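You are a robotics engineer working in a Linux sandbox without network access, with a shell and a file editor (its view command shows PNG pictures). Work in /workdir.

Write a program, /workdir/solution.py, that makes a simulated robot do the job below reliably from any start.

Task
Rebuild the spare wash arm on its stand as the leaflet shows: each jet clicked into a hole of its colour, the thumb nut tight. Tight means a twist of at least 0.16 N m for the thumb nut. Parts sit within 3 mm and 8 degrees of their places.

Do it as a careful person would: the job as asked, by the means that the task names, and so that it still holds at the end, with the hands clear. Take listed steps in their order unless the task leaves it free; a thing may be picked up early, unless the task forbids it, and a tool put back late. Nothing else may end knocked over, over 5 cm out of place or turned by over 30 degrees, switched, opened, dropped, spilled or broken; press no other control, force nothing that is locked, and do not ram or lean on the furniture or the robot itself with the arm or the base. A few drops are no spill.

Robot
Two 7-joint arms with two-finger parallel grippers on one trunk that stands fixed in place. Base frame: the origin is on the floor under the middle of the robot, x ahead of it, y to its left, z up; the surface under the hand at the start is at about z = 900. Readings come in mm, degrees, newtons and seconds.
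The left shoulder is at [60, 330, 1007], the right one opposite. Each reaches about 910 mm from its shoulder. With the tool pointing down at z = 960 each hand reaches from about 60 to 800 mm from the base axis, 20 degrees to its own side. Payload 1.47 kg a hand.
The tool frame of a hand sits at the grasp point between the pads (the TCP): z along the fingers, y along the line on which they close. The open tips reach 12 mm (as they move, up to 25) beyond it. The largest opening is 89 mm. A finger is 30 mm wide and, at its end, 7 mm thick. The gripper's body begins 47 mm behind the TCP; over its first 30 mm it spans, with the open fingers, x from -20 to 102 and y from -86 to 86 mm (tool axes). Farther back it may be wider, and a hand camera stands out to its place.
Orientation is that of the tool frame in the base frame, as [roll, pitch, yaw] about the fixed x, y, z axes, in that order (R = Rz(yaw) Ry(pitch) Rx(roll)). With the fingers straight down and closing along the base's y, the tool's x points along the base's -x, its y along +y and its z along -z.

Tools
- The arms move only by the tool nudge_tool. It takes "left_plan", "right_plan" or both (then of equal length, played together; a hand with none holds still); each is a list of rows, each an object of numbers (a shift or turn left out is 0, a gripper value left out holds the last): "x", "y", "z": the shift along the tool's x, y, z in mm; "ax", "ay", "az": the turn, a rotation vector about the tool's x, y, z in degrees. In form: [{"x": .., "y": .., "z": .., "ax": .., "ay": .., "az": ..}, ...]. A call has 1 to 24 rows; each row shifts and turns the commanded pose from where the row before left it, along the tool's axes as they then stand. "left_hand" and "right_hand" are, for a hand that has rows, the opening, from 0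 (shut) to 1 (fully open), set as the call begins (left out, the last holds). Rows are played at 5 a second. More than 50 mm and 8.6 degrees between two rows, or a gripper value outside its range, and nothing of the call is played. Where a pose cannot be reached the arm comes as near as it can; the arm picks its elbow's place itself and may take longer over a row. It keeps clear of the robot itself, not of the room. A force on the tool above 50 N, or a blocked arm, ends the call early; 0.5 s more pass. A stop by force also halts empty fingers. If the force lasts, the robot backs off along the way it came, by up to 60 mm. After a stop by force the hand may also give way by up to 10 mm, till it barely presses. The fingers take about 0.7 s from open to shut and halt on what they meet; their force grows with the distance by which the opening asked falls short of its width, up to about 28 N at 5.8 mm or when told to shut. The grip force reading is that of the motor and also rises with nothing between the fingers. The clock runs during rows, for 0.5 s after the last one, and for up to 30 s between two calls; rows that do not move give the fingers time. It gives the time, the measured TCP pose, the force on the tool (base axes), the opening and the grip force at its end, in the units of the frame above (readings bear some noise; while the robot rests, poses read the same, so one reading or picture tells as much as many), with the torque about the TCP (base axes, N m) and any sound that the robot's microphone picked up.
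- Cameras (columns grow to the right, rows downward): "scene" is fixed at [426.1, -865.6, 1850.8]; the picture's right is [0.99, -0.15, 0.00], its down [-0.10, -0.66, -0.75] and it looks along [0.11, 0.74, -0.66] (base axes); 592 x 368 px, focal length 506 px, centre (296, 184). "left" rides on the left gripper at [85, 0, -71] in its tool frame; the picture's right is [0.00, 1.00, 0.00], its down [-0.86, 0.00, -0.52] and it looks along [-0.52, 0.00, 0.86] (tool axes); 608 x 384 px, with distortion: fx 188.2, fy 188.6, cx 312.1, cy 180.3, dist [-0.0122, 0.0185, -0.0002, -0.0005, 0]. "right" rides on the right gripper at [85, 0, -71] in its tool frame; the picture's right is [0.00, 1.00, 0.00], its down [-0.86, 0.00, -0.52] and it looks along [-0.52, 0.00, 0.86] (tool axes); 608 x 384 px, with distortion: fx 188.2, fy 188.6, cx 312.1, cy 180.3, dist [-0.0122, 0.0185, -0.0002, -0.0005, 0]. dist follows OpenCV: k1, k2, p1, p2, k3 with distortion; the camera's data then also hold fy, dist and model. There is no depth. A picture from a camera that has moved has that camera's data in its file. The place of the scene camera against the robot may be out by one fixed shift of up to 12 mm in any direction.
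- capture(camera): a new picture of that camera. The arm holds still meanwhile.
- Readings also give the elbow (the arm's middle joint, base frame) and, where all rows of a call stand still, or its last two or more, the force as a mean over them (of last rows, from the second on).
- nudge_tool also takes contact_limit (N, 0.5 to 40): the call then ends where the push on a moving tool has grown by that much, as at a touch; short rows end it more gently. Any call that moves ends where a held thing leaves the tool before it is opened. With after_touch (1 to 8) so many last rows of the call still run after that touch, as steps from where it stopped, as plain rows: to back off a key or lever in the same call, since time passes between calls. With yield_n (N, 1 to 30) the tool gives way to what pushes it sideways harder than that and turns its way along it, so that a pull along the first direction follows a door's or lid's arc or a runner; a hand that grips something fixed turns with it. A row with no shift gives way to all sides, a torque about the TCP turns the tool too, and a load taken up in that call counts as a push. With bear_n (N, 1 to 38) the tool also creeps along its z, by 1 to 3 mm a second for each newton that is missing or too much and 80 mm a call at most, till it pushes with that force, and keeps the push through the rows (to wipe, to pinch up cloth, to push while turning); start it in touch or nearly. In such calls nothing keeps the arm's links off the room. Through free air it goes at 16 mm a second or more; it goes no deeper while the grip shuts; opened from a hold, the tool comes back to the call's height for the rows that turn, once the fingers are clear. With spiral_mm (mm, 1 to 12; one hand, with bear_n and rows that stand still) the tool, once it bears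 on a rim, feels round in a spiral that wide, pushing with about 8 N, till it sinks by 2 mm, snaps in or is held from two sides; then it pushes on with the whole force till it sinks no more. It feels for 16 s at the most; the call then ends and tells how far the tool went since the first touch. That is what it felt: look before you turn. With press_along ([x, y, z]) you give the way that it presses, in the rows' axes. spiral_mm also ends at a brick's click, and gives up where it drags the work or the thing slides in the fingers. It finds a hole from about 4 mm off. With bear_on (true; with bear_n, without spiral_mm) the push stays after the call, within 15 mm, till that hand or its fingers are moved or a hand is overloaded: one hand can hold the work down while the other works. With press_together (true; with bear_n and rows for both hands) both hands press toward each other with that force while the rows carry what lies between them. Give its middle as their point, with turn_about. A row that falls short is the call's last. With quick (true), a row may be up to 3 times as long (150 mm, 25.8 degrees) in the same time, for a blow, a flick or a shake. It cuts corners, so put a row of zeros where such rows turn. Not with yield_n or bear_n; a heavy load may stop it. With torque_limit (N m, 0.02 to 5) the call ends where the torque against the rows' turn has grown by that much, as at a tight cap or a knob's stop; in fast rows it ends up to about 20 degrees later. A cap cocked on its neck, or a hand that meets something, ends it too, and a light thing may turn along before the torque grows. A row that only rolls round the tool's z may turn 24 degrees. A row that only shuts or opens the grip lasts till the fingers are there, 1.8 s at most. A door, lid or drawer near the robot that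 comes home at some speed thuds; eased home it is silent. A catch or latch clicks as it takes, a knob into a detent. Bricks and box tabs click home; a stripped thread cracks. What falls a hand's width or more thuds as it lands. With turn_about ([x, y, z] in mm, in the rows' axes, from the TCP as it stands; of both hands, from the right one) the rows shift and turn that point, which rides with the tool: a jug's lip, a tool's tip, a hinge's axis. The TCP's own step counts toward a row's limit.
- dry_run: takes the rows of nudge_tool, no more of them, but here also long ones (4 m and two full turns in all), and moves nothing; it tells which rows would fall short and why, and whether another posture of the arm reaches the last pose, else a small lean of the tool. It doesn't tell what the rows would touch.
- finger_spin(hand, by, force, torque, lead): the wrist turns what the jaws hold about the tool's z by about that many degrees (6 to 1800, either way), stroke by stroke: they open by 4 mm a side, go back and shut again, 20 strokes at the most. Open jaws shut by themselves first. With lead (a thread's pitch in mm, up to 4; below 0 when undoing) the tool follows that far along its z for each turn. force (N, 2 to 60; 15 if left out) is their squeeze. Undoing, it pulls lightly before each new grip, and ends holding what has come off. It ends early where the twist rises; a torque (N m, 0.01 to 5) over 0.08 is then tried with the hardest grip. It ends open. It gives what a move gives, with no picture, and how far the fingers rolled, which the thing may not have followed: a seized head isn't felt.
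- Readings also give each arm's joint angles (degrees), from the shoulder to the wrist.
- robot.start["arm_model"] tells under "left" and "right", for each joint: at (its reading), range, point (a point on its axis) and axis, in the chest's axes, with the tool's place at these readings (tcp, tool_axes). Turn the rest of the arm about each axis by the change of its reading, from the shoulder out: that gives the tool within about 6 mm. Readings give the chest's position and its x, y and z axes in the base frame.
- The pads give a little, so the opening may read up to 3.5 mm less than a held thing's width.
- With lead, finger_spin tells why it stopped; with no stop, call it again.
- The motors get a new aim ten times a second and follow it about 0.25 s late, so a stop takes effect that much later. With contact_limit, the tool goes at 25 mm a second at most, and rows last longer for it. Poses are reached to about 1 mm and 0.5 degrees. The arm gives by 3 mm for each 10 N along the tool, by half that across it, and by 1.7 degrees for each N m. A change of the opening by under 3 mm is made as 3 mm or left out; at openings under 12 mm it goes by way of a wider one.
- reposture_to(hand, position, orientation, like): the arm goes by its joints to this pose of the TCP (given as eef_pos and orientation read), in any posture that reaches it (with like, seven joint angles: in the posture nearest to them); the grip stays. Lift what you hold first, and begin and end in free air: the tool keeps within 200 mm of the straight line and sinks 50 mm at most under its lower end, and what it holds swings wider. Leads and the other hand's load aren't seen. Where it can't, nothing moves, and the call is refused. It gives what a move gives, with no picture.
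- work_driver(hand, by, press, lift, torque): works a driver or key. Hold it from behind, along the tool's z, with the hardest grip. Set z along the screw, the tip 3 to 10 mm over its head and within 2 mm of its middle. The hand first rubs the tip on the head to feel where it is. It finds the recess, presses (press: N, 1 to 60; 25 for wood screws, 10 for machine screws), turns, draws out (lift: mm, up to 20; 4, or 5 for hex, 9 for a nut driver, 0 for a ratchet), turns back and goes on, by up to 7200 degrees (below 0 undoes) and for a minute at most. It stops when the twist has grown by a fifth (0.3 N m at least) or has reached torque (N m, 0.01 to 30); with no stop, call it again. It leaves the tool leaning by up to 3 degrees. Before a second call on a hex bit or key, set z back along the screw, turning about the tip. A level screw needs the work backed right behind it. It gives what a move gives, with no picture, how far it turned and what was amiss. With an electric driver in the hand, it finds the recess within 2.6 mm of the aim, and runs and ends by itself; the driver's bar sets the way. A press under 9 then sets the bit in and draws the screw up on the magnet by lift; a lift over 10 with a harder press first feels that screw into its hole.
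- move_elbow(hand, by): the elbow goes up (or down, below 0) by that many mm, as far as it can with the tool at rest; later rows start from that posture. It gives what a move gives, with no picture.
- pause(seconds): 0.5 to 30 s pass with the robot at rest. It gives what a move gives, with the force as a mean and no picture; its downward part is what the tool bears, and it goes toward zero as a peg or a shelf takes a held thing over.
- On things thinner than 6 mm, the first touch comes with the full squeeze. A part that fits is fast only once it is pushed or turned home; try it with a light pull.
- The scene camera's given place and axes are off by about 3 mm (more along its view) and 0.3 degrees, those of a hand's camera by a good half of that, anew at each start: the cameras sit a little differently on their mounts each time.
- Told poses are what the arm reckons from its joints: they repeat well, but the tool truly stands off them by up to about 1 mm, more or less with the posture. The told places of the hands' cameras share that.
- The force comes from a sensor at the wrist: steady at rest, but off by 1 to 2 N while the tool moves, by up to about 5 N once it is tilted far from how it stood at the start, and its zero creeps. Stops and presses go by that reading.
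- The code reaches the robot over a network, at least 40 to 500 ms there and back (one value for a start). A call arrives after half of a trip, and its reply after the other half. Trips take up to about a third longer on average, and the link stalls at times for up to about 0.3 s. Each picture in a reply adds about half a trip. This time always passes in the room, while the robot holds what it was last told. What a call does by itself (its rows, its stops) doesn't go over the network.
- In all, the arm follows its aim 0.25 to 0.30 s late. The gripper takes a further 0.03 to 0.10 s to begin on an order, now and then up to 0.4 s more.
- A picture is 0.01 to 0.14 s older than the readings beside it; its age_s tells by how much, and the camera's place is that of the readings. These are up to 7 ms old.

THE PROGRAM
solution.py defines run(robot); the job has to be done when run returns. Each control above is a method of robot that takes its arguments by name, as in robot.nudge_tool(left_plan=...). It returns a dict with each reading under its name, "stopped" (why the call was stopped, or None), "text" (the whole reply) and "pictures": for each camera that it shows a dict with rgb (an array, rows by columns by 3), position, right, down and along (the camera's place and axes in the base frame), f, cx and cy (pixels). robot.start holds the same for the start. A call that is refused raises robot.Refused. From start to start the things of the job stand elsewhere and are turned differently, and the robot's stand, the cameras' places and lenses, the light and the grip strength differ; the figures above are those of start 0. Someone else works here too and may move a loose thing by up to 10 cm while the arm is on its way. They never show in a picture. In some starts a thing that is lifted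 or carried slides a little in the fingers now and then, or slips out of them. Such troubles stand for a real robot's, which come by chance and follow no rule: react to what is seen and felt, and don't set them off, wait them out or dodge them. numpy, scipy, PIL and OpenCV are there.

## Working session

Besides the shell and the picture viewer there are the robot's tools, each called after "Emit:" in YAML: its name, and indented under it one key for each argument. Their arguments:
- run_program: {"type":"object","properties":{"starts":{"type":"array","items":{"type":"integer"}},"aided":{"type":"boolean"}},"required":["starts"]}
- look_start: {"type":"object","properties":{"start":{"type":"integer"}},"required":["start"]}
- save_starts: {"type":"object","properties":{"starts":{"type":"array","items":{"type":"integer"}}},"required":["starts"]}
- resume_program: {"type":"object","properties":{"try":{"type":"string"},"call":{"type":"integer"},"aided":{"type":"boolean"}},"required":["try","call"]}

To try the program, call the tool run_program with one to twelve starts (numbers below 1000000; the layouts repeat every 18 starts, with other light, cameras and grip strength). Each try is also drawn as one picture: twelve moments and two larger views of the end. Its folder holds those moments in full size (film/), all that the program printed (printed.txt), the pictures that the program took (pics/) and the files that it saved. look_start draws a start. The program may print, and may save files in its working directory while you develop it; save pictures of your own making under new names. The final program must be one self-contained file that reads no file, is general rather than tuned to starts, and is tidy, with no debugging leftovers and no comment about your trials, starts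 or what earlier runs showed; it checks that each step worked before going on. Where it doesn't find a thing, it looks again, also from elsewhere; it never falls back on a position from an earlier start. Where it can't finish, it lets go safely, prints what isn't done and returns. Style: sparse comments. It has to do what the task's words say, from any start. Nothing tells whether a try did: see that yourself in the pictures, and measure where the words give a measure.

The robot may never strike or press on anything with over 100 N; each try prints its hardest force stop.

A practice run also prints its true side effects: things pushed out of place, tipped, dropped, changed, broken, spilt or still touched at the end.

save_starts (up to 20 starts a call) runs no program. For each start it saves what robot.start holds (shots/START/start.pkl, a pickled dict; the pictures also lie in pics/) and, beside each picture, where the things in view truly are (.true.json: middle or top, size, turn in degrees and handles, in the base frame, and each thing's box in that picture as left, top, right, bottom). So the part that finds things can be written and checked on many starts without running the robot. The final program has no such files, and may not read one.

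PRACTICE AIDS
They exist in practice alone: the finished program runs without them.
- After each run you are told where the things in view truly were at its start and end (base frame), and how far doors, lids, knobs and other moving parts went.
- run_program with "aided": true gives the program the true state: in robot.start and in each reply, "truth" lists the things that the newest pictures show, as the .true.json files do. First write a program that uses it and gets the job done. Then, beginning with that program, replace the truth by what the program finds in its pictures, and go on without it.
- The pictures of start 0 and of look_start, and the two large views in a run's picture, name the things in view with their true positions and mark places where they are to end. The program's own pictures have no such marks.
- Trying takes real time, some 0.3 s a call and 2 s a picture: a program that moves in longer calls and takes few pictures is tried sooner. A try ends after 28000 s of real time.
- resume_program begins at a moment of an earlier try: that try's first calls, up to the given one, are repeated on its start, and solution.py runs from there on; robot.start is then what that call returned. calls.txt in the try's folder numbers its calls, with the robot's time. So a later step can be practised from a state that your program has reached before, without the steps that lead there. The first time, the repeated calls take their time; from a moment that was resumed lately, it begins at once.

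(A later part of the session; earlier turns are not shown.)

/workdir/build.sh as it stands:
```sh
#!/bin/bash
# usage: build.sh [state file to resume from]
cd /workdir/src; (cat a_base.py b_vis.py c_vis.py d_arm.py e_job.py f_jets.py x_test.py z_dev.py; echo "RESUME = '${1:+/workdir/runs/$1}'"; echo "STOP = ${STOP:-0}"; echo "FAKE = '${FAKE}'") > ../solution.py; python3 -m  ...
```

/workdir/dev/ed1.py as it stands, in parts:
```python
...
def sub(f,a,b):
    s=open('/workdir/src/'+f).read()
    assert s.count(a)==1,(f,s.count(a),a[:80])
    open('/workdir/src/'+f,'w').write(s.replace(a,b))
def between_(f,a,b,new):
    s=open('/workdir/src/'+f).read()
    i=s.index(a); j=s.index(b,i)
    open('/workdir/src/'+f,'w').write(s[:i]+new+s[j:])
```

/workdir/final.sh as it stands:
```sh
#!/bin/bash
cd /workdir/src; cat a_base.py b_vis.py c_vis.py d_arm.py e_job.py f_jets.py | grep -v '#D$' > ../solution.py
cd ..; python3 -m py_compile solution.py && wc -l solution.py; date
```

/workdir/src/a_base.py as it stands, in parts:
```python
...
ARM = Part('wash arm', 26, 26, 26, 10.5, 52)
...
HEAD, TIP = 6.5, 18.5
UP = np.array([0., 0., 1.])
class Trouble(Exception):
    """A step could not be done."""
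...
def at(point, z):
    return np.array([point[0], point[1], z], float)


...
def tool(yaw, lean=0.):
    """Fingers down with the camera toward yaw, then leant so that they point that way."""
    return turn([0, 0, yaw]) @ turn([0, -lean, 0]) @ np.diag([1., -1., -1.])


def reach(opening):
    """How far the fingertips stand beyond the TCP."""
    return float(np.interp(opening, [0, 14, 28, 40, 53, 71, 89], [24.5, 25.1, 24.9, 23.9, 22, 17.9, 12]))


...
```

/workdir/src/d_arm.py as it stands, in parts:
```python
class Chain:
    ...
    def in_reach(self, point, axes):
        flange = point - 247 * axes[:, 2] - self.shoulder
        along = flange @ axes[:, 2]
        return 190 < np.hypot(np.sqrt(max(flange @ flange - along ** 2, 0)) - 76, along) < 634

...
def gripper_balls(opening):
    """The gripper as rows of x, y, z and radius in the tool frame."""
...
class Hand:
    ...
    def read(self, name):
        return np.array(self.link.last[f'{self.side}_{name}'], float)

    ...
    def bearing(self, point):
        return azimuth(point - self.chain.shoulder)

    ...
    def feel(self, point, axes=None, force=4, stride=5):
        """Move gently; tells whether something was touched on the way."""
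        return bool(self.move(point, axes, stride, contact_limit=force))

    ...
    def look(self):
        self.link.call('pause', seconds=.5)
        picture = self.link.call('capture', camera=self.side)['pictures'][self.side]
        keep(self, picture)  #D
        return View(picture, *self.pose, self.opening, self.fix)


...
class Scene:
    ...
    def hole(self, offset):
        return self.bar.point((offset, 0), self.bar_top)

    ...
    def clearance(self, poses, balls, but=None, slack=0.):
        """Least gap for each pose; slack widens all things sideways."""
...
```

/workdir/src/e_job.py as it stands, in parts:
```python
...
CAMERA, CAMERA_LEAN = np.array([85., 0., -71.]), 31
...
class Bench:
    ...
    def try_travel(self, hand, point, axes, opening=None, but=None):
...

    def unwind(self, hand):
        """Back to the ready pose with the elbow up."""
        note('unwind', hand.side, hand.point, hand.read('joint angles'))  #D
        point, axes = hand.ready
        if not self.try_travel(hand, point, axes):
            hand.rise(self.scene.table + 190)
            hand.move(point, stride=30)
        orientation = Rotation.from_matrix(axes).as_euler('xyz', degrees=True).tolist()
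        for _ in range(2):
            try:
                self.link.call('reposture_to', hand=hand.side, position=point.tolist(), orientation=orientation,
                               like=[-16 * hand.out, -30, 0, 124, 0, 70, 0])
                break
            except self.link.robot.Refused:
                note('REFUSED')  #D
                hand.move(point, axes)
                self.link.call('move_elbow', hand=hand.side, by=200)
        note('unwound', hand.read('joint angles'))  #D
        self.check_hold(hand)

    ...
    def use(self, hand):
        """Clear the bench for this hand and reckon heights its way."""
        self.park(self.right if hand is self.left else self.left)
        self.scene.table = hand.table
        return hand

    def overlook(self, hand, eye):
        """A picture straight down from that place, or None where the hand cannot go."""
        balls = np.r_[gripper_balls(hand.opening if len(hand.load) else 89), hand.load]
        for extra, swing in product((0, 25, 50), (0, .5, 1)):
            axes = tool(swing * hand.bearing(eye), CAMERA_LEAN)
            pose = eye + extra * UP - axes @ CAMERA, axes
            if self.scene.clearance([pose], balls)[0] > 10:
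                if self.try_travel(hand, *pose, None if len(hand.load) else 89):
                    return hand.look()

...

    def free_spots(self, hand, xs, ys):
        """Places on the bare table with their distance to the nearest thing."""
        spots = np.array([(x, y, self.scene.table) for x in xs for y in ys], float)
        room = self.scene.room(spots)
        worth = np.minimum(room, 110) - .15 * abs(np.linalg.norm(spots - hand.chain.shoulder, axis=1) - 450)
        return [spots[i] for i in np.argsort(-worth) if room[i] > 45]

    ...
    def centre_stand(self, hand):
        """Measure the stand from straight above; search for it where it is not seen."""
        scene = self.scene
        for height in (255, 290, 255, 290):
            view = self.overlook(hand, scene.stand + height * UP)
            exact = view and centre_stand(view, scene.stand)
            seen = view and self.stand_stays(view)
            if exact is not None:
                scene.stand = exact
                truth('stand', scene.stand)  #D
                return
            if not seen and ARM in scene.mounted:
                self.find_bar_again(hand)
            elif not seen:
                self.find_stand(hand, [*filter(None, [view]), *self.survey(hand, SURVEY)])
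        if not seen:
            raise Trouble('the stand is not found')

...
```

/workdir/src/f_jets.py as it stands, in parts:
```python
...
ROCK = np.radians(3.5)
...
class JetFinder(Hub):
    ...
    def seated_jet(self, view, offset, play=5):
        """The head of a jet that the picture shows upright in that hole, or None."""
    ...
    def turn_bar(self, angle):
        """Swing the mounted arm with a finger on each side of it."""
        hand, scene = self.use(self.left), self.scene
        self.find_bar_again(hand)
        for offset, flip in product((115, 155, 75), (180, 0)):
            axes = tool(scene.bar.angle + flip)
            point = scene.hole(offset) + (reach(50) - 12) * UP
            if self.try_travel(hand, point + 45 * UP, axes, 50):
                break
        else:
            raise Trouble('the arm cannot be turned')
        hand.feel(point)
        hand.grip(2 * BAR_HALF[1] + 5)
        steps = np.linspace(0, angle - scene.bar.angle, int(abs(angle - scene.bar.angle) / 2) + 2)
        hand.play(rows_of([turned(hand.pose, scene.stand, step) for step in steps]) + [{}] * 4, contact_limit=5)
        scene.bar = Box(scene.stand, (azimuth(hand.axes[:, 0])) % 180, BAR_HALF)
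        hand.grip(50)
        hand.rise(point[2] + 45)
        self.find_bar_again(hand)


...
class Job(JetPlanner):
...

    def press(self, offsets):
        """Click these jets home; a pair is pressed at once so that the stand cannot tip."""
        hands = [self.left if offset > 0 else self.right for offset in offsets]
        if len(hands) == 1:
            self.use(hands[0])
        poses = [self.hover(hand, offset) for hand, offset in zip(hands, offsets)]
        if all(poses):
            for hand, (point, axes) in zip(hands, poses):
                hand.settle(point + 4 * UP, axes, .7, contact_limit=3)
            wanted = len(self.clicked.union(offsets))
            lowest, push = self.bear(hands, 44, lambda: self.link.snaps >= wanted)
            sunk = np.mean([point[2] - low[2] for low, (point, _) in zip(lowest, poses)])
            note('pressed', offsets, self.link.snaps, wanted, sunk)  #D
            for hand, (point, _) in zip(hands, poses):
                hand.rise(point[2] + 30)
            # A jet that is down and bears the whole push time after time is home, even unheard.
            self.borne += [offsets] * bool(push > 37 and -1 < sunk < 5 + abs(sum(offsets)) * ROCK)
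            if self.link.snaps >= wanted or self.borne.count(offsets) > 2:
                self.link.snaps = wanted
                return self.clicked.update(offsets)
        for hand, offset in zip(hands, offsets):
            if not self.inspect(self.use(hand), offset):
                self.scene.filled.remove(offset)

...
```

```bash
cd /workdir && cat > /tmp/e.py <<'E'
exec(open('/workdir/dev/ed1.py').read())
sub('e_job.py', "like=[-16 * hand.out, -30, 0, 124, 0, 70, 0])", "like=[16, -30, 0, 124, 0, 70, 0])")
sub('e_job.py', '''    def unwind(self, hand):
''', '''    def travel_to_any(self, hand, poses, opening):
        """Go to the first of these poses that has a clear way; gives that pose, or None."""
        poses = [pose for pose in poses if hand.chain.in_reach(*pose)]
        for again in (False, True):
            if again and poses:
                self.unwind(hand)
            for pose in poses:
                if self.try_travel(hand, *pose, opening):
                    return pose

    def unwind(self, hand):
''')
between_('e_job.py', "        for extra, swing in product((0, 25, 50), (0, .5, 1)):", "    def free_spots", '''        options = product((0, 25, 50), [tool(swing * hand.bearing(eye), CAMERA_LEAN) for swing in (0, .5, 1)])
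        poses = [(eye + extra * UP - axes @ CAMERA, axes) for extra, axes in options]
        poses = [pose for pose in poses if self.scene.clearance([pose], balls)[0] > 10]
        if self.travel_to_any(hand, poses, None if len(hand.load) else 89):
            return hand.look()

    def survey(self, hand, places):
        self.use(hand)
        views = [self.overlook(hand, at(place, self.scene.table + 300)) for place in places[hand.side]]
        return [view for view in views if view]

''')
between_('f_jets.py', "        for offset, flip in product((115, 155, 75), (180, 0)):", "        hand.feel(point)\n", '''        poses = [(scene.hole(offset) + (reach(50) + 33) * UP, tool(scene.bar.angle + flip))
                 for offset, flip in product((115, 155, 75), (180, 0))]
        above = self.travel_to_any(hand, poses, 50)
        if not above:
            raise Trouble('the arm cannot be turned')
        point = above[0] - 45 * UP
''')
between_('f_jets.py', "        scene = self.scene\n        head = scene.hole(offset) + (HEAD + 1) * UP\n        for lean, swing", "    def press(self", '''        scene, poses = self.scene, []
        head = scene.hole(offset) + (HEAD + 1) * UP
        for lean, swing in sorted(product((0, 10, 20, 30), range(-90, 91, 30)), key=lambda o: o[0] + abs(o[1]) / 10):
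            axes = tool(hand.bearing(head) + swing, lean)
            point = head + HEAD * UP - axes @ [-15 * (lean > 0), 0, reach(0)]
            if (scene.clearance([(point - (abs(offset) * ROCK + 2) * UP, axes)], gripper_balls(0), ARM, 4)[0] > 3
                    and hand.chain.in_reach(point + 45 * UP, axes)):
                poses.append((point + 30 * UP, axes))
        above = self.travel_to_any(hand, poses, 0)
        seen = above and self.seated_jet(hand.look(), offset, 10)
        return None if seen is None else (above[0] - 30 * UP + seen - head, above[1])

''')
E
cat dev/ed1.py; python3 /tmp/e.py; sed -n '/def overlook/,/def free_spots/p' src/e_job.py; sed -n '/def turn_bar/,/^class JetPlanner/p;/def hover/,/def press/p' src/f_jets.py; cat src/x_test.py | head -80
```

```text
import re
def sub(f,a,b):
    s=open('/workdir/src/'+f).read()
    assert s.count(a)==1,(f,s.count(a),a[:80])
    open('/workdir/src/'+f,'w').write(s.replace(a,b))
def between_(f,a,b,new):
    s=open('/workdir/src/'+f).read()
    i=s.index(a); j=s.index(b,i)
    open('/workdir/src/'+f,'w').write(s[:i]+new+s[j:])
    def overlook(self, hand, eye):
        """A picture straight down from that place, or None where the hand cannot go."""
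        balls = np.r_[gripper_balls(hand.opening if len(hand.load) else 89), hand.load]
        options = product((0, 25, 50), [tool(swing * hand.bearing(eye), CAMERA_LEAN) for swing in (0, .5, 1)])
        poses = [(eye + extra * UP - axes @ CAMERA, axes) for extra, axes in options]
        poses = [pose for pose in poses if self.scene.clearance([pose], balls)[0] > 10]
        if self.travel_to_any(hand, poses, None if len(hand.load) else 89):
            return hand.look()

    def survey(self, hand, places):
        self.use(hand)
        views = [self.overlook(hand, at(place, self.scene.table + 300)) for place in places[hand.side]]
        return [view for view in views if view]

    def free_spots(self, hand, xs, ys):
    def turn_bar(self, angle):
        """Swing the mounted arm with a finger on each side of it."""
        hand, scene = self.use(self.left), self.scene
        self.find_bar_again(hand)
        poses = [(scene.hole(offset) + (reach(50) + 33) * UP, tool(scene.bar.angle + flip))
                 for offset, flip in product((115, 155, 75), (180, 0))]
        above = self.travel_to_any(hand, poses, 50)
        if not above:
            raise Trouble('the arm cannot be turned')
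        point = above[0] - 45 * UP
        hand.feel(point)
        hand.grip(2 * BAR_HALF[1] + 5)
        steps = np.linspace(0, angle - scene.bar.angle, int(abs(angle - scene.bar.angle) / 2) + 2)
        hand.play(rows_of([turned(hand.pose, scene.stand, step) for step in steps]) + [{}] * 4, contact_limit=5)
        scene.bar = Box(scene.stand, (azimuth(hand.axes[:, 0])) % 180, BAR_HALF)
        hand.grip(50)
        hand.rise(point[2] + 45)
        self.find_bar_again(hand)


class JetPlanner(JetFinder):
    def hover(self, hand, offset):
        """Bring shut fingertips over a jet; gives the tool's height at which they meet it."""
        scene, poses = self.scene, []
        head = scene.hole(offset) + (HEAD + 1) * UP
        for lean, swing in sorted(product((0, 10, 20, 30), range(-90, 91, 30)), key=lambda o: o[0] + abs(o[1]) / 10):
            axes = tool(hand.bearing(head) + swing, lean)
            point = head + HEAD * UP - axes @ [-15 * (lean > 0), 0, reach(0)]
            if (scene.clearance([(point - (abs(offset) * ROCK + 2) * UP, axes)], gripper_balls(0), ARM, 4)[0] > 3
                    and hand.chain.in_reach(point + 45 * UP, axes)):
                poses.append((point + 30 * UP, axes))
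        above = self.travel_to_any(hand, poses, 0)
        seen = above and self.seated_jet(hand.look(), offset, 10)
        return None if seen is None else (above[0] - 30 * UP + seen - head, above[1])

    def press(self, offsets):

_run = run
def run(robot):
    if STOP:
        job = Job(robot)
        mode = int(abs(robot.start['left_eef_pos'][0]) * 10) % 2
        if 'back' in FAKE:
            real_put, real_pick, seen = job.put_on, job.pick_part, []
            def put_on(part, axes, held):
                if mode == 0 and part not in seen:
                    seen.append(part)
                    job.travel(job.left, job.scene.stand + [-100, 0, 200], axes)
                    note('FAKE no way', part.name)
                    raise NoWay('fake')
                return real_put(part, axes, held)
            def pick_part(part):
                hold = real_pick(part)
                if mode == 1 and hold and part not in seen:
                    seen.append(part)
                    note('FAKE slip', part.name)
                    job.left.move(job.left.point + [-15, -15, 10])
                    job.left.grip(job.left.opening + 14)
                    raise Slipped('fake')
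                return hold
            job.put_on, job.pick_part = put_on, pick_part
        try:
            job.get_bearings()
            for part in (RING, ARM, BUSH, ROSE, NUT)[:STOP]:
                dump(job)
                if FAKE and part.name in FAKE:
                    a = np.random.uniform(0, 360); job.scene.stand = job.scene.stand + np.random.uniform(25, 70) * heading(a)
                    if ARM in job.scene.mounted: job.scene.bar = Box(job.scene.stand, job.scene.bar.angle, BAR_HALF)
                    note('FAKE', part.name, job.scene.stand)
                job.mount(part)
            dump(job)
        except Trouble as e:
            note('TROUBLE', e)
        for hand in (job.left, job.right):
            job.stand_down(hand)
        return note('END')
    if not RESUME:
        _run(robot)
        return note('END')
    job = restore(robot, RESUME)
    try:
        for part in (RING, ARM, BUSH, ROSE, NUT):
            if part not in job.scene.mounted:
                job.mount(part)
                dump(job)
        for colour in COLOURS:
            if not any(HOLES[o] == colour for o in job.clicked):
                if not job.scene.filled:
                    job.search_jets(colour)
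                job.fit_jets(colour)
                dump(job)
    except Trouble as e:
        note('TROUBLE', e)
    for hand in (job.left, job.right):
        job.stand_down(hand)
    note('END')
```

```bash
cd /workdir && grep -h ' sits ' runs/02[3-8]*/log.txt | awk '{print $5}' | sort -n | uniq -c | head -20; ./build.sh 028_start138/state270.pk
```

```text
      1 0.76
      2 0.77
      2 0.79
      3 0.8
      2 0.81
      1 0.82
      1 0.83
      5 0.84
      5 0.85
      9 0.86
      4 0.87
      5 0.88
     12 0.89
      2 0.9
     11 0.91
      9 0.92
      8 0.93
     11 0.94
     17 0.95
     93 0.96
2228 ../solution.py
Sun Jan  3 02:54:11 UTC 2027
```

Emit:
resume_program:
  try: "028_start138"
  call: 270

```text
start 138: the program ran to its end; ended at 968 s after 386 calls; force stops 0; side effects: none; picture: runs/029_start138/film.png
truly, at the start (base frame, mm): spindle stand middle [587.0, 55.0, 959.0], turned 75.0 degrees; bearing ring middle [596.0, 198.0, 906.0], turned -104.0 degrees; spare wash arm middle [436.0, 21.0, 913.0], turned 86.0 degrees; hub bush middle [640.0, 304.0, 920.0], turned -93.0 degrees; rinse rose middle [644.0, 382.0, 911.0], turned -93.0 degrees; thumb nut middle [554.0, 388.0, 913.0], turned -93.0 degrees; spray jet middle [552.0, -299.0, 921.0], turned -87.0 degrees; spray jet middle [609.0, -126.0, 909.0], turned -128.0 degrees; spray jet middle [557.0, -131.0, 909.0], turned 98.0 degrees; spray jet middle [597.0, -297.0, 921.0], turned -87.0 degrees; spray jet middle [640.0, -239.0, 921.0], turned -87.0 degrees; spray jet middle [507.0, -301.0, 921.0], turned -87.0 degrees; spray jet middle [642.0, -295.0, 921.0], turned -87.0 degrees; spray jet middle [599.0, -184.0, 909.0], turned 56.0 degrees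; jet tray middle [573.0, -270.0, 910.0], turned -87.0 degrees
truly, at the end (base frame, mm): spindle stand middle [587.0, 55.0, 959.0], turned 75.0 degrees; spare wash arm middle [588.0, 54.0, 965.0], turned 120.0 degrees; hub bush middle [588.0, 54.0, 974.0], turned -118.0 degrees; rinse rose middle [588.0, 54.0, 997.0], turned -155.0 degrees; thumb nut middle [587.0, 54.0, 1014.0], turned 66.0 degrees; spray jet middle [615.0, 6.0, 975.0], turned -60.0 degrees; spray jet middle [635.0, -29.0, 975.0], turned -93.0 degrees; spray jet middle [655.0, -64.0, 975.0], turned -119.0 degrees; spray jet middle [501.0, 205.0, 975.0], turned -59.0 degrees; spray jet middle [541.0, 136.0, 975.0], turned -72.0 degrees; spray jet middle [560.0, 101.0, 975.0], turned -56.0 degrees; spray jet middle [521.0, 171.0, 975.0], turned -53.0 degrees; spray jet middle [675.0, -98.0, 975.0], turned 137.0 degrees; hub parts tray middle [597.0, 346.0, 911.0], turned -93.0 degrees; jet tray middle [573.0, -270.0, 910.0], turned -87.0 degrees
#656 t968 END
```

```bash
cd /workdir && ./final.sh; python3 dev/lint.py; awk 'length>120' solution.py; cp solution.py final_v2.py; grep -n "note(\|truth(\|dump(\|open(" solution.py | head
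```

```text
2077 solution.py
attrs never read set()
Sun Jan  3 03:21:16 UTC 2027
```

Emit:
run_program:
  starts: [200,201,202,203,204,205,206,207,208,209,210,211]

```text
start 200: the program ran to its end; ended at 198 s after 135 calls; force stops 0; side effects: none; picture: runs/030_start200/film.png
truly, at the start (base frame, mm): spindle stand middle [605.0, -41.0, 959.0], turned -97.0 degrees; bearing ring middle [582.0, 91.0, 906.0], turned 179.0 degrees; spare wash arm middle [482.0, 36.0, 913.0], turned -89.0 degrees; hub bush middle [675.0, 200.0, 920.0], turned -90.0 degrees; rinse rose middle [675.0, 278.0, 911.0], turned -90.0 degrees; thumb nut middle [585.0, 280.0, 913.0], turned -90.0 degrees; spray jet middle [608.0, -398.0, 920.0], turned -90.0 degrees; spray jet middle [510.0, -325.0, 909.0], turned 55.0 degrees; spray jet middle [567.0, -253.0, 909.0], turned 73.0 degrees; spray jet middle [653.0, -398.0, 920.0], turned -90.0 degrees; spray jet middle [698.0, -342.0, 920.0], turned -90.0 degrees; spray jet middle [563.0, -398.0, 920.0], turned -90.0 degrees; spray jet middle [698.0, -398.0, 920.0], turned -90.0 degrees; spray jet middle [655.0, -227.0, 909.0], turned 166.0 degrees; hub parts tray middle [630.0, 240.0, 911.0], turned -90.0 degrees; label drawer middle [351.0, -150.0, 771.0], slid to 0.0 (shut 0.0, open 240.0)
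truly, at the end (base frame, mm): spindle stand middle [605.0, -41.0, 959.0], turned -97.0 degrees; bearing ring middle [605.0, -41.0, 946.0], turned 168.0 degrees; spare wash arm middle [483.0, 34.0, 913.0], turned -89.0 degrees; hub bush middle [675.0, 200.0, 920.0], turned -90.0 degrees; rinse rose middle [675.0, 278.0, 911.0], turned -90.0 degrees; thumb nut middle [585.0, 280.0, 913.0], turned -90.0 degrees; spray jet middle [608.0, -398.0, 920.0], turned -90.0 degrees; spray jet middle [510.0, -325.0, 909.0], turned 55.0 degrees; spray jet middle [567.0, -253.0, 909.0], turned 73.0 degrees; spray jet middle [653.0, -398.0, 920.0], turned -90.0 degrees; spray jet middle [698.0, -342.0, 920.0], turned -90.0 degrees; spray jet middle [563.0, -398.0, 920.0], turned -90.0 degrees; spray jet middle [698.0, -398.0, 920.0], turned -90.0 degrees; spray jet middle [655.0, -227.0, 909.0], turned 166.0 degrees; jet tray middle [630.0, -370.0, 910.0], turned -90.0 degrees; hub parts tray middle [630.0, 240.0, 911.0], turned -90.0 degrees
truly, parts that move: label drawer slides from 0 (shut) to 240 (open) mm: 0 at the start, 0 to 0 on the way, 0 at the end
Stopped, as the wash arm cannot be reached. Not done: wash arm, hub bush, rinse rose, thumb nut, red jet, yellow jet, blue jet, blue jet, blue jet, blue jet, yellow jet, red jet.

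start 201: the program ran to its end; ended at 1100 s after 689 calls; force stops 0; side effects: none; picture: runs/030_start201/film.png
truly, at the start (base frame, mm): spindle stand middle [642.0, -30.0, 959.0], turned -93.0 degrees; bearing ring middle [613.0, 234.0, 910.0], turned -2.0 degrees; spare wash arm middle [484.0, -33.0, 913.0], turned -84.0 degrees; hub bush middle [678.0, 256.0, 920.0], turned -79.0 degrees; rinse rose middle [664.0, 333.0, 911.0], turned -79.0 degrees; thumb nut middle [575.0, 318.0, 913.0], turned -79.0 degrees; spray jet middle [608.0, -348.0, 920.0], turned -90.0 degrees; spray jet middle [660.0, -261.0, 916.0], turned -96.0 degrees; spray jet middle [630.0, -204.0, 909.0], turned -74.0 degrees; spray jet middle [653.0, -348.0, 920.0], turned -90.0 degrees; spray jet middle [698.0, -292.0, 920.0], turned -90.0 degrees; spray jet middle [563.0, -348.0, 920.0], turned -90.0 degrees; spray jet middle [698.0, -348.0, 920.0], turned -90.0 degrees; spray jet middle [509.0, -328.0, 909.0], turned -171.0 degrees
truly, at the end (base frame, mm): spindle stand middle [643.0, -30.0, 959.0], turned -93.0 degrees; spare wash arm middle [644.0, -30.0, 965.0], turned -60.0 degrees; rinse rose middle [643.0, -30.0, 997.0], turned -80.0 degrees; thumb nut middle [643.0, -30.0, 1014.0], turned -108.0 degrees; spray jet middle [616.0, 17.0, 975.0], turned -59.0 degrees; spray jet middle [692.0, -112.0, 975.0], turned -134.0 degrees; spray jet middle [712.0, -147.0, 975.0], turned -129.0 degrees; spray jet middle [555.0, 120.0, 975.0], turned -60.0 degrees; spray jet middle [596.0, 51.0, 975.0], turned -59.0 degrees; spray jet middle [672.0, -78.0, 975.0], turned -61.0 degrees; spray jet middle [575.0, 86.0, 975.0], turned -60.0 degrees; spray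 jet middle [732.0, -181.0, 975.0], turned -127.0 degrees; jet tray middle [630.0, -320.0, 910.0], turned -90.0 degrees; hub parts tray middle [627.0, 287.0, 911.0], turned -79.0 degrees
truly, parts that move: label drawer slides from 0 (shut) to 240 (open) mm: 0 at the start, 0 to 0 on the way, 0 at the end

start 202: the program ran to its end; ended at 1335 s after 765 calls; force stops 0; side effects: none; picture: runs/030_start202/film.png
truly, at the start (base frame, mm): spindle stand middle [587.0, -13.0, 959.0], turned -87.0 degrees; bearing ring middle [535.0, 180.0, 906.0], turned -108.0 degrees; spare wash arm middle [425.0, 51.0, 913.0], turned -90.0 degrees; hub bush middle [626.0, 315.0, 920.0], turned -82.0 degrees; rinse rose middle [616.0, 392.0, 911.0], turned -82.0 degrees; thumb nut middle [527.0, 382.0, 913.0], turned -82.0 degrees; spray jet middle [581.0, -296.0, 921.0], turned -88.0 degrees; spray jet middle [642.0, -173.0, 909.0], turned 30.0 degrees; spray jet middle [486.0, -229.0, 912.0], turned -165.0 degrees; spray jet middle [626.0, -295.0, 921.0], turned -88.0 degrees; spray jet middle [669.0, -237.0, 921.0], turned -88.0 degrees; spray jet middle [536.0, -297.0, 921.0], turned -88.0 degrees; spray jet middle [671.0, -293.0, 921.0], turned -88.0 degrees; spray jet middle [531.0, -161.0, 909.0], turned -144.0 degrees; jet tray middle [602.0, -267.0, 910.0], turned -88.0 degrees; hub parts tray middle [576.0, 348.0, 911.0], turned -82.0 degrees
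truly, at the end (base frame, mm): spindle stand middle [587.0, -13.0, 959.0], turned -87.0 degrees; bearing ring middle [588.0, -12.0, 946.0], turned -124.0 degrees; spare wash arm middle [588.0, -12.0, 965.0], turned -74.0 degrees; hub bush middle [588.0, -12.0, 974.0], turned -127.0 degrees; rinse rose middle [588.0, -12.0, 997.0], turned -165.0 degrees; thumb nut middle [587.0, -12.0, 1014.0], turned -118.0 degrees; spray jet middle [572.0, 41.0, 975.0], turned -68.0 degrees; spray jet middle [615.0, -103.0, 975.0], turned 58.0 degrees; spray jet middle [626.0, -141.0, 975.0], turned 146.0 degrees; spray jet middle [538.0, 156.0, 975.0], turned -72.0 degrees; spray jet middle [561.0, 79.0, 975.0], turned -86.0 degrees; spray jet middle [604.0, -64.0, 975.0], turned -74.0 degrees; spray jet middle [550.0, 118.0, 975.0], turned -72.0 degrees; spray jet middle [638.0, -179.0, 975.0], turned -133.0 degrees; hub parts tray middle [576.0, 348.0, 911.0], turned -82.0 degrees; jet tray middle [602.0, -267.0, 910.0], turned -88.0 degrees

start 203: the program ran to its end; ended at 974 s after 616 calls; force stops 0; side effects: none; picture: runs/030_start203/film.png
truly, at the start (base frame, mm): spindle stand middle [592.0, 32.0, 959.0], turned -100.0 degrees; bearing ring middle [541.0, 180.0, 906.0], turned -31.0 degrees; spare wash arm middle [425.0, 26.0, 913.0], turned -97.0 degrees; hub bush middle [648.0, 295.0, 920.0], turned -90.0 degrees; rinse rose middle [648.0, 373.0, 911.0], turned -90.0 degrees; thumb nut middle [558.0, 376.0, 913.0], turned -90.0 degrees; spray jet middle [543.0, -298.0, 921.0], turned -89.0 degrees; spray jet middle [494.0, -212.0, 915.0], turned -103.0 degrees; spray jet middle [587.0, -210.0, 915.0], turned 94.0 degrees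; spray jet middle [588.0, -297.0, 921.0], turned -89.0 degrees; spray jet middle [632.0, -240.0, 921.0], turned -89.0 degrees; spray jet middle [498.0, -299.0, 921.0], turned -89.0 degrees; spray jet middle [633.0, -296.0, 921.0], turned -89.0 degrees; spray jet middle [603.0, -161.0, 909.0], turned 62.0 degrees; jet tray middle [565.0, -269.0, 910.0], turned -89.0 degrees; hub parts tray middle [603.0, 335.0, 911.0], turned -90.0 degrees
truly, at the end (base frame, mm): spindle stand middle [592.0, 32.0, 959.0], turned -100.0 degrees; spare wash arm middle [592.0, 33.0, 965.0], turned -60.0 degrees; hub bush middle [592.0, 33.0, 974.0], turned -110.0 degrees; rinse rose middle [593.0, 33.0, 997.0], turned -155.0 degrees; thumb nut middle [592.0, 33.0, 1014.0], turned -121.0 degrees; spray jet middle [620.0, -14.0, 975.0], turned -58.0 degrees; spray jet middle [640.0, -49.0, 975.0], turned -84.0 degrees; spray jet middle [660.0, -83.0, 975.0], turned -48.0 degrees; spray jet middle [504.0, 185.0, 975.0], turned -12.0 degrees; spray jet middle [544.0, 115.0, 975.0], turned -73.0 degrees; spray jet middle [564.0, 81.0, 975.0], turned -57.0 degrees; spray jet middle [524.0, 150.0, 975.0], turned -56.0 degrees; spray jet middle [680.0, -118.0, 975.0], turned -119.0 degrees; hub parts tray middle [603.0, 335.0, 911.0], turned -90.0 degrees; jet tray middle [565.0, -269.0, 910.0], turned -89.0 degrees

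start 204: the program ran to its end; ended at 1216 s after 643 calls; force stops 0; side effects: none; picture: runs/030_start204/film.png
truly, at the start (base frame, mm): spindle stand middle [639.0, 51.0, 959.0], turned -94.0 degrees; bearing ring middle [578.0, 186.0, 906.0], turned 46.0 degrees; spare wash arm middle [486.0, 41.0, 913.0], turned -96.0 degrees; hub bush middle [666.0, 313.0, 920.0], turned -85.0 degrees; rinse rose middle [659.0, 390.0, 911.0], turned -85.0 degrees; thumb nut middle [569.0, 384.0, 913.0], turned -85.0 degrees; spray jet middle [605.0, -305.0, 920.0], turned -91.0 degrees; spray jet middle [567.0, -170.0, 909.0], turned 103.0 degrees; spray jet middle [673.0, -140.0, 909.0], turned 163.0 degrees; spray jet middle [650.0, -306.0, 920.0], turned -91.0 degrees; spray jet middle [696.0, -250.0, 920.0], turned -91.0 degrees; spray jet middle [560.0, -304.0, 920.0], turned -91.0 degrees; spray jet middle [695.0, -306.0, 920.0], turned -91.0 degrees; spray jet middle [638.0, -150.0, 909.0], turned 162.0 degrees; jet tray middle [628.0, -277.0, 910.0], turned -91.0 degrees
truly, at the end (base frame, mm): spindle stand middle [640.0, 51.0, 959.0], turned -94.0 degrees; bearing ring middle [641.0, 51.0, 946.0], turned 33.0 degrees; spare wash arm middle [641.0, 51.0, 965.0], turned -61.0 degrees; hub bush middle [641.0, 51.0, 974.0], turned -110.0 degrees; rinse rose middle [641.0, 51.0, 997.0], turned -71.0 degrees; thumb nut middle [640.0, 51.0, 1014.0], turned -112.0 degrees; spray jet middle [615.0, 99.0, 975.0], turned -75.0 degrees; spray jet middle [686.0, -33.0, 975.0], turned -106.0 degrees; spray jet middle [705.0, -68.0, 975.0], turned -76.0 degrees; spray jet middle [557.0, 204.0, 975.0], turned -62.0 degrees; spray jet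 middle [595.0, 134.0, 975.0], turned -60.0 degrees; spray jet middle [667.0, 2.0, 975.0], turned -62.0 degrees; spray jet middle [576.0, 169.0, 975.0], turned -62.0 degrees; spray jet middle [724.0, -103.0, 975.0], turned -121.0 degrees; hub parts tray middle [618.0, 348.0, 911.0], turned -85.0 degrees; jet tray middle [628.0, -277.0, 910.0], turned -91.0 degrees

start 205: the program ran to its end; ended at 1044 s after 691 calls; force stops 0; side effects: none; picture: runs/030_start205/film.png
truly, at the start (base frame, mm): spindle stand middle [585.0, 36.0, 959.0], turned -94.0 degrees; bearing ring middle [561.0, 161.0, 906.0], turned -97.0 degrees; spare wash arm middle [452.0, 33.0, 913.0], turned -90.0 degrees; hub bush middle [607.0, 304.0, 920.0], turned -95.0 degrees; rinse rose middle [615.0, 382.0, 911.0], turned -95.0 degrees; thumb nut middle [525.0, 392.0, 913.0], turned -95.0 degrees; spray jet middle [557.0, -296.0, 920.0], turned -96.0 degrees; spray jet middle [579.0, -205.0, 917.0], turned -73.0 degrees; spray jet middle [596.0, -181.0, 909.0], turned -104.0 degrees; spray jet middle [602.0, -300.0, 920.0], turned -96.0 degrees; spray jet middle [652.0, -249.0, 920.0], turned -96.0 degrees; spray jet middle [512.0, -291.0, 920.0], turned -96.0 degrees; spray jet middle [646.0, -305.0, 920.0], turned -96.0 degrees; spray jet middle [471.0, -242.0, 912.0], turned 147.0 degrees; hub parts tray middle [566.0, 348.0, 911.0], turned -95.0 degrees; jet tray middle [582.0, -270.0, 910.0], turned -96.0 degrees
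truly, at the end (base frame, mm): spindle stand middle [585.0, 36.0, 959.0], turned -94.0 degrees; spare wash arm middle [586.0, 37.0, 965.0], turned -59.0 degrees; hub bush middle [586.0, 37.0, 974.0], turned -121.0 degrees; rinse rose middle [586.0, 37.0, 997.0], turned -160.0 degrees; thumb nut middle [585.0, 37.0, 1014.0], turned -93.0 degrees; spray jet middle [614.0, -11.0, 975.0], turned -67.0 degrees; spray jet middle [538.0, 119.0, 975.0], turned 148.0 degrees; spray jet middle [655.0, -79.0, 975.0], turned -132.0 degrees; spray jet middle [497.0, 187.0, 975.0], turned -50.0 degrees; spray jet middle [558.0, 84.0, 975.0], turned -78.0 degrees; spray jet middle [634.0, -45.0, 975.0], turned -66.0 degrees; spray jet middle [517.0, 153.0, 975.0], turned -67.0 degrees; spray jet middle [675.0, -114.0, 975.0], turned 67.0 degrees; hub parts tray middle [566.0, 348.0, 911.0], turned -95.0 degrees; jet tray middle [582.0, -270.0, 910.0], turned -96.0 degrees

start 206: the program ran to its end; ended at 1102 s after 705 calls; force stops 0; side effects: none; picture: runs/030_start206/film.png
truly, at the start (base frame, mm): spindle stand middle [591.0, 23.0, 959.0], turned -93.0 degrees; bearing ring middle [569.0, 166.0, 906.0], turned -145.0 degrees; spare wash arm middle [440.0, 16.0, 913.0], turned -90.0 degrees; hub bush middle [655.0, 285.0, 920.0], turned -87.0 degrees; rinse rose middle [651.0, 363.0, 911.0], turned -87.0 degrees; thumb nut middle [561.0, 360.0, 913.0], turned -87.0 degrees; spray jet middle [558.0, -298.0, 920.0], turned -90.0 degrees; spray jet middle [614.0, -166.0, 909.0], turned -92.0 degrees; spray jet middle [485.0, -129.0, 909.0], turned 128.0 degrees; spray jet middle [603.0, -298.0, 920.0], turned -90.0 degrees; spray jet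 middle [648.0, -242.0, 920.0], turned -90.0 degrees; spray jet middle [513.0, -298.0, 920.0], turned -90.0 degrees; spray jet middle [648.0, -298.0, 920.0], turned -90.0 degrees; spray jet middle [559.0, -179.0, 909.0], turned 113.0 degrees; jet tray middle [580.0, -270.0, 910.0], turned -90.0 degrees
truly, at the end (base frame, mm): spindle stand middle [591.0, 23.0, 959.0], turned -93.0 degrees; spare wash arm middle [592.0, 24.0, 965.0], turned -60.0 degrees; hub bush middle [592.0, 24.0, 974.0], turned -114.0 degrees; rinse rose middle [592.0, 24.0, 997.0], turned -152.0 degrees; thumb nut middle [591.0, 24.0, 1014.0], turned -115.0 degrees; spray jet middle [565.0, 72.0, 975.0], turned -59.0 degrees; spray jet middle [639.0, -59.0, 975.0], turned -87.0 degrees; spray jet middle [659.0, -94.0, 975.0], turned 153.0 degrees; spray jet middle [505.0, 176.0, 975.0], turned -60.0 degrees; spray jet middle [545.0, 106.0, 975.0], turned -74.0 degrees; spray jet middle [619.0, -24.0, 975.0], turned -82.0 degrees; spray jet middle [525.0, 141.0, 975.0], turned -57.0 degrees; spray jet middle [678.0, -128.0, 975.0], turned -136.0 degrees; hub parts tray middle [608.0, 322.0, 911.0], turned -87.0 degrees; jet tray middle [580.0, -270.0, 910.0], turned -90.0 degrees

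start 207: the program ran to its end; ended at 1145 s after 682 calls; force stops 0; side effects: none; picture: runs/030_start207/film.png
truly, at the start (base frame, mm): spindle stand middle [647.0, 41.0, 959.0], turned -90.0 degrees; bearing ring middle [618.0, 190.0, 906.0], turned -152.0 degrees; spare wash arm middle [526.0, 168.0, 913.0], turned -90.0 degrees; hub bush middle [744.0, 295.0, 920.0], turned -95.0 degrees; rinse rose middle [751.0, 373.0, 911.0], turned -95.0 degrees; thumb nut middle [661.0, 382.0, 913.0], turned -95.0 degrees; spray jet middle [658.0, -298.0, 921.0], turned -90.0 degrees; spray jet middle [703.0, -242.0, 921.0], turned -90.0 degrees; spray jet middle [586.0, -187.0, 909.0], turned -62.0 degrees; spray jet middle [703.0, -298.0, 921.0], turned -90.0 degrees; spray jet middle [748.0, -242.0, 921.0], turned -90.0 degrees; spray jet middle [613.0, -298.0, 921.0], turned -90.0 degrees; spray jet middle [748.0, -298.0, 921.0], turned -90.0 degrees; spray jet middle [643.0, -188.0, 909.0], turned -32.0 degrees
truly, at the end (base frame, mm): spindle stand middle [647.0, 41.0, 959.0], turned -90.0 degrees; bearing ring middle [648.0, 42.0, 946.0], turned -163.0 degrees; spare wash arm middle [648.0, 41.0, 965.0], turned -70.0 degrees; hub bush middle [648.0, 42.0, 974.0], turned -122.0 degrees; rinse rose middle [648.0, 42.0, 997.0], turned -174.0 degrees; thumb nut middle [647.0, 42.0, 1014.0], turned -124.0 degrees; spray jet middle [667.0, -10.0, 975.0], turned -70.0 degrees; spray jet middle [629.0, 93.0, 975.0], turned -84.0 degrees; spray jet middle [695.0, -85.0, 975.0], turned -128.0 degrees; spray jet middle [587.0, 205.0, 975.0], turned -70.0 degrees; spray jet middle [615.0, 130.0, 975.0], turned -68.0 degrees; spray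 jet middle [681.0, -48.0, 975.0], turned -70.0 degrees; spray jet middle [601.0, 168.0, 975.0], turned -69.0 degrees; spray jet middle [708.0, -123.0, 975.0], turned -68.0 degrees
truly, parts that move: label drawer slides from 0 (shut) to 240 (open) mm: 0 at the start, 0 to 0 on the way, 0 at the end

start 208: the program ran to its end; ended at 1223 s after 729 calls; force stops 0; side effects: none; picture: runs/030_start208/film.png
truly, at the start (base frame, mm): spindle stand middle [640.0, 80.0, 959.0], turned -90.0 degrees; bearing ring middle [624.0, 258.0, 906.0], turned 101.0 degrees; spare wash arm middle [478.0, 92.0, 913.0], turned -85.0 degrees; hub bush middle [659.0, 357.0, 920.0], turned -89.0 degrees; rinse rose middle [658.0, 435.0, 911.0], turned -89.0 degrees; thumb nut middle [568.0, 435.0, 913.0], turned -89.0 degrees; spray jet middle [619.0, -255.0, 920.0], turned -87.0 degrees; spray jet middle [627.0, -135.0, 909.0], turned 12.0 degrees; spray jet middle [574.0, -144.0, 909.0], turned 128.0 degrees; spray jet middle [664.0, -253.0, 920.0], turned -87.0 degrees; spray jet middle [706.0, -195.0, 920.0], turned -87.0 degrees; spray jet middle [574.0, -257.0, 920.0], turned -87.0 degrees; spray jet middle [709.0, -251.0, 920.0], turned -87.0 degrees; spray jet middle [519.0, -156.0, 909.0], turned -165.0 degrees; jet tray middle [640.0, -226.0, 910.0], turned -87.0 degrees
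truly, at the end (base frame, mm): spindle stand middle [641.0, 80.0, 959.0], turned -90.0 degrees; bearing ring middle [642.0, 81.0, 946.0], turned 82.0 degrees; spare wash arm middle [641.0, 81.0, 965.0], turned -67.0 degrees; hub bush middle [641.0, 81.0, 974.0], turned -114.0 degrees; rinse rose middle [641.0, 81.0, 997.0], turned -154.0 degrees; thumb nut middle [641.0, 81.0, 1014.0], turned -118.0 degrees; spray jet middle [619.0, 132.0, 975.0], turned -79.0 degrees; spray jet middle [678.0, -6.0, 975.0], turned 156.0 degrees; spray jet middle [693.0, -43.0, 975.0], turned -172.0 degrees; spray jet middle [573.0, 242.0, 975.0], turned -64.0 degrees; spray jet middle [604.0, 169.0, 975.0], turned -77.0 degrees; spray jet middle [588.0, 205.0, 975.0], turned -65.0 degrees; spray jet middle [709.0, -80.0, 975.0], turned -29.0 degrees; hub parts tray middle [613.0, 396.0, 911.0], turned -89.0 degrees

start 209: the program ran to its end; ended at 934 s after 670 calls; force stops 0; side effects: none; picture: runs/030_start209/film.png
truly, at the start (base frame, mm): spindle stand middle [569.0, 2.0, 959.0], turned -176.0 degrees; bearing ring middle [541.0, 186.0, 906.0], turned 47.0 degrees; spare wash arm middle [433.0, 150.0, 913.0], turned -93.0 degrees; hub bush middle [648.0, 316.0, 920.0], turned -79.0 degrees; rinse rose middle [633.0, 392.0, 911.0], turned -79.0 degrees; thumb nut middle [545.0, 377.0, 913.0], turned -79.0 degrees; spray jet middle [555.0, -298.0, 920.0], turned -92.0 degrees; spray jet middle [602.0, -244.0, 920.0], turned -92.0 degrees; spray jet middle [467.0, -247.0, 914.0], turned 173.0 degrees; spray jet middle [600.0, -300.0, 920.0], turned -92.0 degrees; spray jet middle [647.0, -245.0, 920.0], turned -92.0 degrees; spray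 jet middle [510.0, -296.0, 920.0], turned -92.0 degrees; spray jet middle [645.0, -301.0, 920.0], turned -92.0 degrees; spray jet middle [492.0, -127.0, 909.0], turned -163.0 degrees; jet tray middle [579.0, -271.0, 910.0], turned -92.0 degrees; hub parts tray middle [596.0, 346.0, 911.0], turned -79.0 degrees
truly, at the end (base frame, mm): spindle stand middle [569.0, 2.0, 959.0], turned -176.0 degrees; bearing ring middle [570.0, 2.0, 946.0], turned 32.0 degrees; spare wash arm middle [570.0, 2.0, 965.0], turned -78.0 degrees; hub bush middle [570.0, 2.0, 974.0], turned -110.0 degrees; rinse rose middle [570.0, 2.0, 997.0], turned -73.0 degrees; thumb nut middle [570.0, 2.0, 1014.0], turned -108.0 degrees; spray jet middle [581.0, -52.0, 975.0], turned -82.0 degrees; spray jet middle [559.0, 56.0, 975.0], turned -93.0 degrees; spray jet middle [598.0, -130.0, 975.0], turned -153.0 degrees; spray jet middle [534.0, 173.0, 975.0], turned -81.0 degrees; spray jet middle [550.0, 95.0, 975.0], turned -93.0 degrees; spray jet middle [589.0, -91.0, 975.0], turned -82.0 degrees; spray jet middle [542.0, 134.0, 975.0], turned -81.0 degrees; spray jet middle [606.0, -169.0, 975.0], turned -92.0 degrees; hub parts tray middle [596.0, 346.0, 911.0], turned -79.0 degrees; jet tray middle [579.0, -271.0, 910.0], turned -92.0 degrees

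start 210: the program ran to its end; ended at 1104 s after 666 calls; force stops 0; side effects: none; picture: runs/030_start210/film.png
truly, at the start (base frame, mm): spindle stand middle [587.0, 55.0, 959.0], turned 75.0 degrees; bearing ring middle [596.0, 198.0, 906.0], turned -104.0 degrees; spare wash arm middle [436.0, 21.0, 913.0], turned 86.0 degrees; hub bush middle [640.0, 304.0, 920.0], turned -93.0 degrees; rinse rose middle [644.0, 382.0, 911.0], turned -93.0 degrees; thumb nut middle [554.0, 388.0, 913.0], turned -93.0 degrees; spray jet middle [552.0, -299.0, 921.0], turned -87.0 degrees; spray jet middle [609.0, -126.0, 909.0], turned -128.0 degrees; spray jet middle [557.0, -131.0, 909.0], turned 98.0 degrees; spray jet middle [597.0, -297.0, 921.0], turned -87.0 degrees; spray jet middle [640.0, -239.0, 921.0], turned -87.0 degrees; spray jet middle [507.0, -301.0, 921.0], turned -87.0 degrees; spray jet middle [642.0, -295.0, 921.0], turned -87.0 degrees; spray jet middle [599.0, -184.0, 909.0], turned 56.0 degrees; jet tray middle [573.0, -270.0, 910.0], turned -87.0 degrees
truly, at the end (base frame, mm): spindle stand middle [588.0, 55.0, 959.0], turned 75.0 degrees; spare wash arm middle [588.0, 54.0, 965.0], turned 117.0 degrees; hub bush middle [588.0, 54.0, 974.0], turned -120.0 degrees; rinse rose middle [588.0, 54.0, 997.0], turned -158.0 degrees; thumb nut middle [587.0, 54.0, 1014.0], turned -122.0 degrees; spray jet middle [613.0, 5.0, 975.0], turned -63.0 degrees; spray jet middle [631.0, -31.0, 975.0], turned -101.0 degrees; spray jet middle [649.0, -66.0, 975.0], turned -104.0 degrees; spray jet middle [509.0, 210.0, 975.0], turned -61.0 degrees; spray jet middle [545.0, 139.0, 975.0], turned -74.0 degrees; spray jet middle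 [563.0, 103.0, 975.0], turned -57.0 degrees; spray jet middle [527.0, 174.0, 975.0], turned -60.0 degrees; spray jet middle [668.0, -102.0, 975.0], turned 82.0 degrees; hub parts tray middle [597.0, 346.0, 911.0], turned -93.0 degrees; jet tray middle [574.0, -271.0, 910.0], turned -88.0 degrees

start 211: the program ran to its end; ended at 1090 s after 737 calls; force stops 0; side effects: none; picture: runs/030_start211/film.png
truly, at the start (base frame, mm): spindle stand middle [635.0, 24.0, 959.0], turned -86.0 degrees; bearing ring middle [595.0, 171.0, 906.0], turned -44.0 degrees; spare wash arm middle [476.0, 36.0, 913.0], turned -103.0 degrees; hub bush middle [679.0, 314.0, 920.0], turned -85.0 degrees; rinse rose middle [673.0, 392.0, 911.0], turned -85.0 degrees; thumb nut middle [583.0, 386.0, 913.0], turned -85.0 degrees; spray jet middle [608.0, -298.0, 921.0], turned -90.0 degrees; spray jet middle [646.0, -185.0, 909.0], turned 167.0 degrees; spray jet middle [671.0, -146.0, 909.0], turned -146.0 degrees; spray jet middle [653.0, -298.0, 921.0], turned -90.0 degrees; spray jet middle [698.0, -242.0, 921.0], turned -90.0 degrees; spray jet middle [563.0, -298.0, 921.0], turned -90.0 degrees; spray jet middle [698.0, -298.0, 921.0], turned -90.0 degrees; spray jet middle [607.0, -137.0, 909.0], turned -164.0 degrees; jet tray middle [630.0, -270.0, 910.0], turned -90.0 degrees; label drawer middle [351.0, -50.0, 771.0], slid to 0.0 (shut 0.0, open 240.0)
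truly, at the end (base frame, mm): spindle stand middle [636.0, 24.0, 959.0], turned -86.0 degrees; spare wash arm middle [636.0, 24.0, 965.0], turned -61.0 degrees; hub bush middle [636.0, 24.0, 974.0], turned -109.0 degrees; rinse rose middle [636.0, 24.0, 997.0], turned -76.0 degrees; thumb nut middle [636.0, 24.0, 1014.0], turned -115.0 degrees; spray jet middle [610.0, 73.0, 975.0], turned -59.0 degrees; spray jet middle [682.0, -59.0, 975.0], turned -152.0 degrees; spray jet middle [701.0, -94.0, 975.0], turned -102.0 degrees; spray jet middle [553.0, 178.0, 975.0], turned -78.0 degrees; spray jet middle [591.0, 108.0, 975.0], turned -74.0 degrees; spray jet middle [663.0, -24.0, 975.0], turned -40.0 degrees; spray jet middle [572.0, 143.0, 975.0], turned -61.0 degrees; spray jet middle [720.0, -129.0, 975.0], turned -88.0 degrees; hub parts tray middle [631.0, 350.0, 911.0], turned -85.0 degrees; jet tray middle [630.0, -270.0, 910.0], turned -90.0 degrees
truly, parts that move: label drawer slides from 0 (shut) to 240 (open) mm: 0 at the start, 0 to 0 on the way, 0 at the end
```

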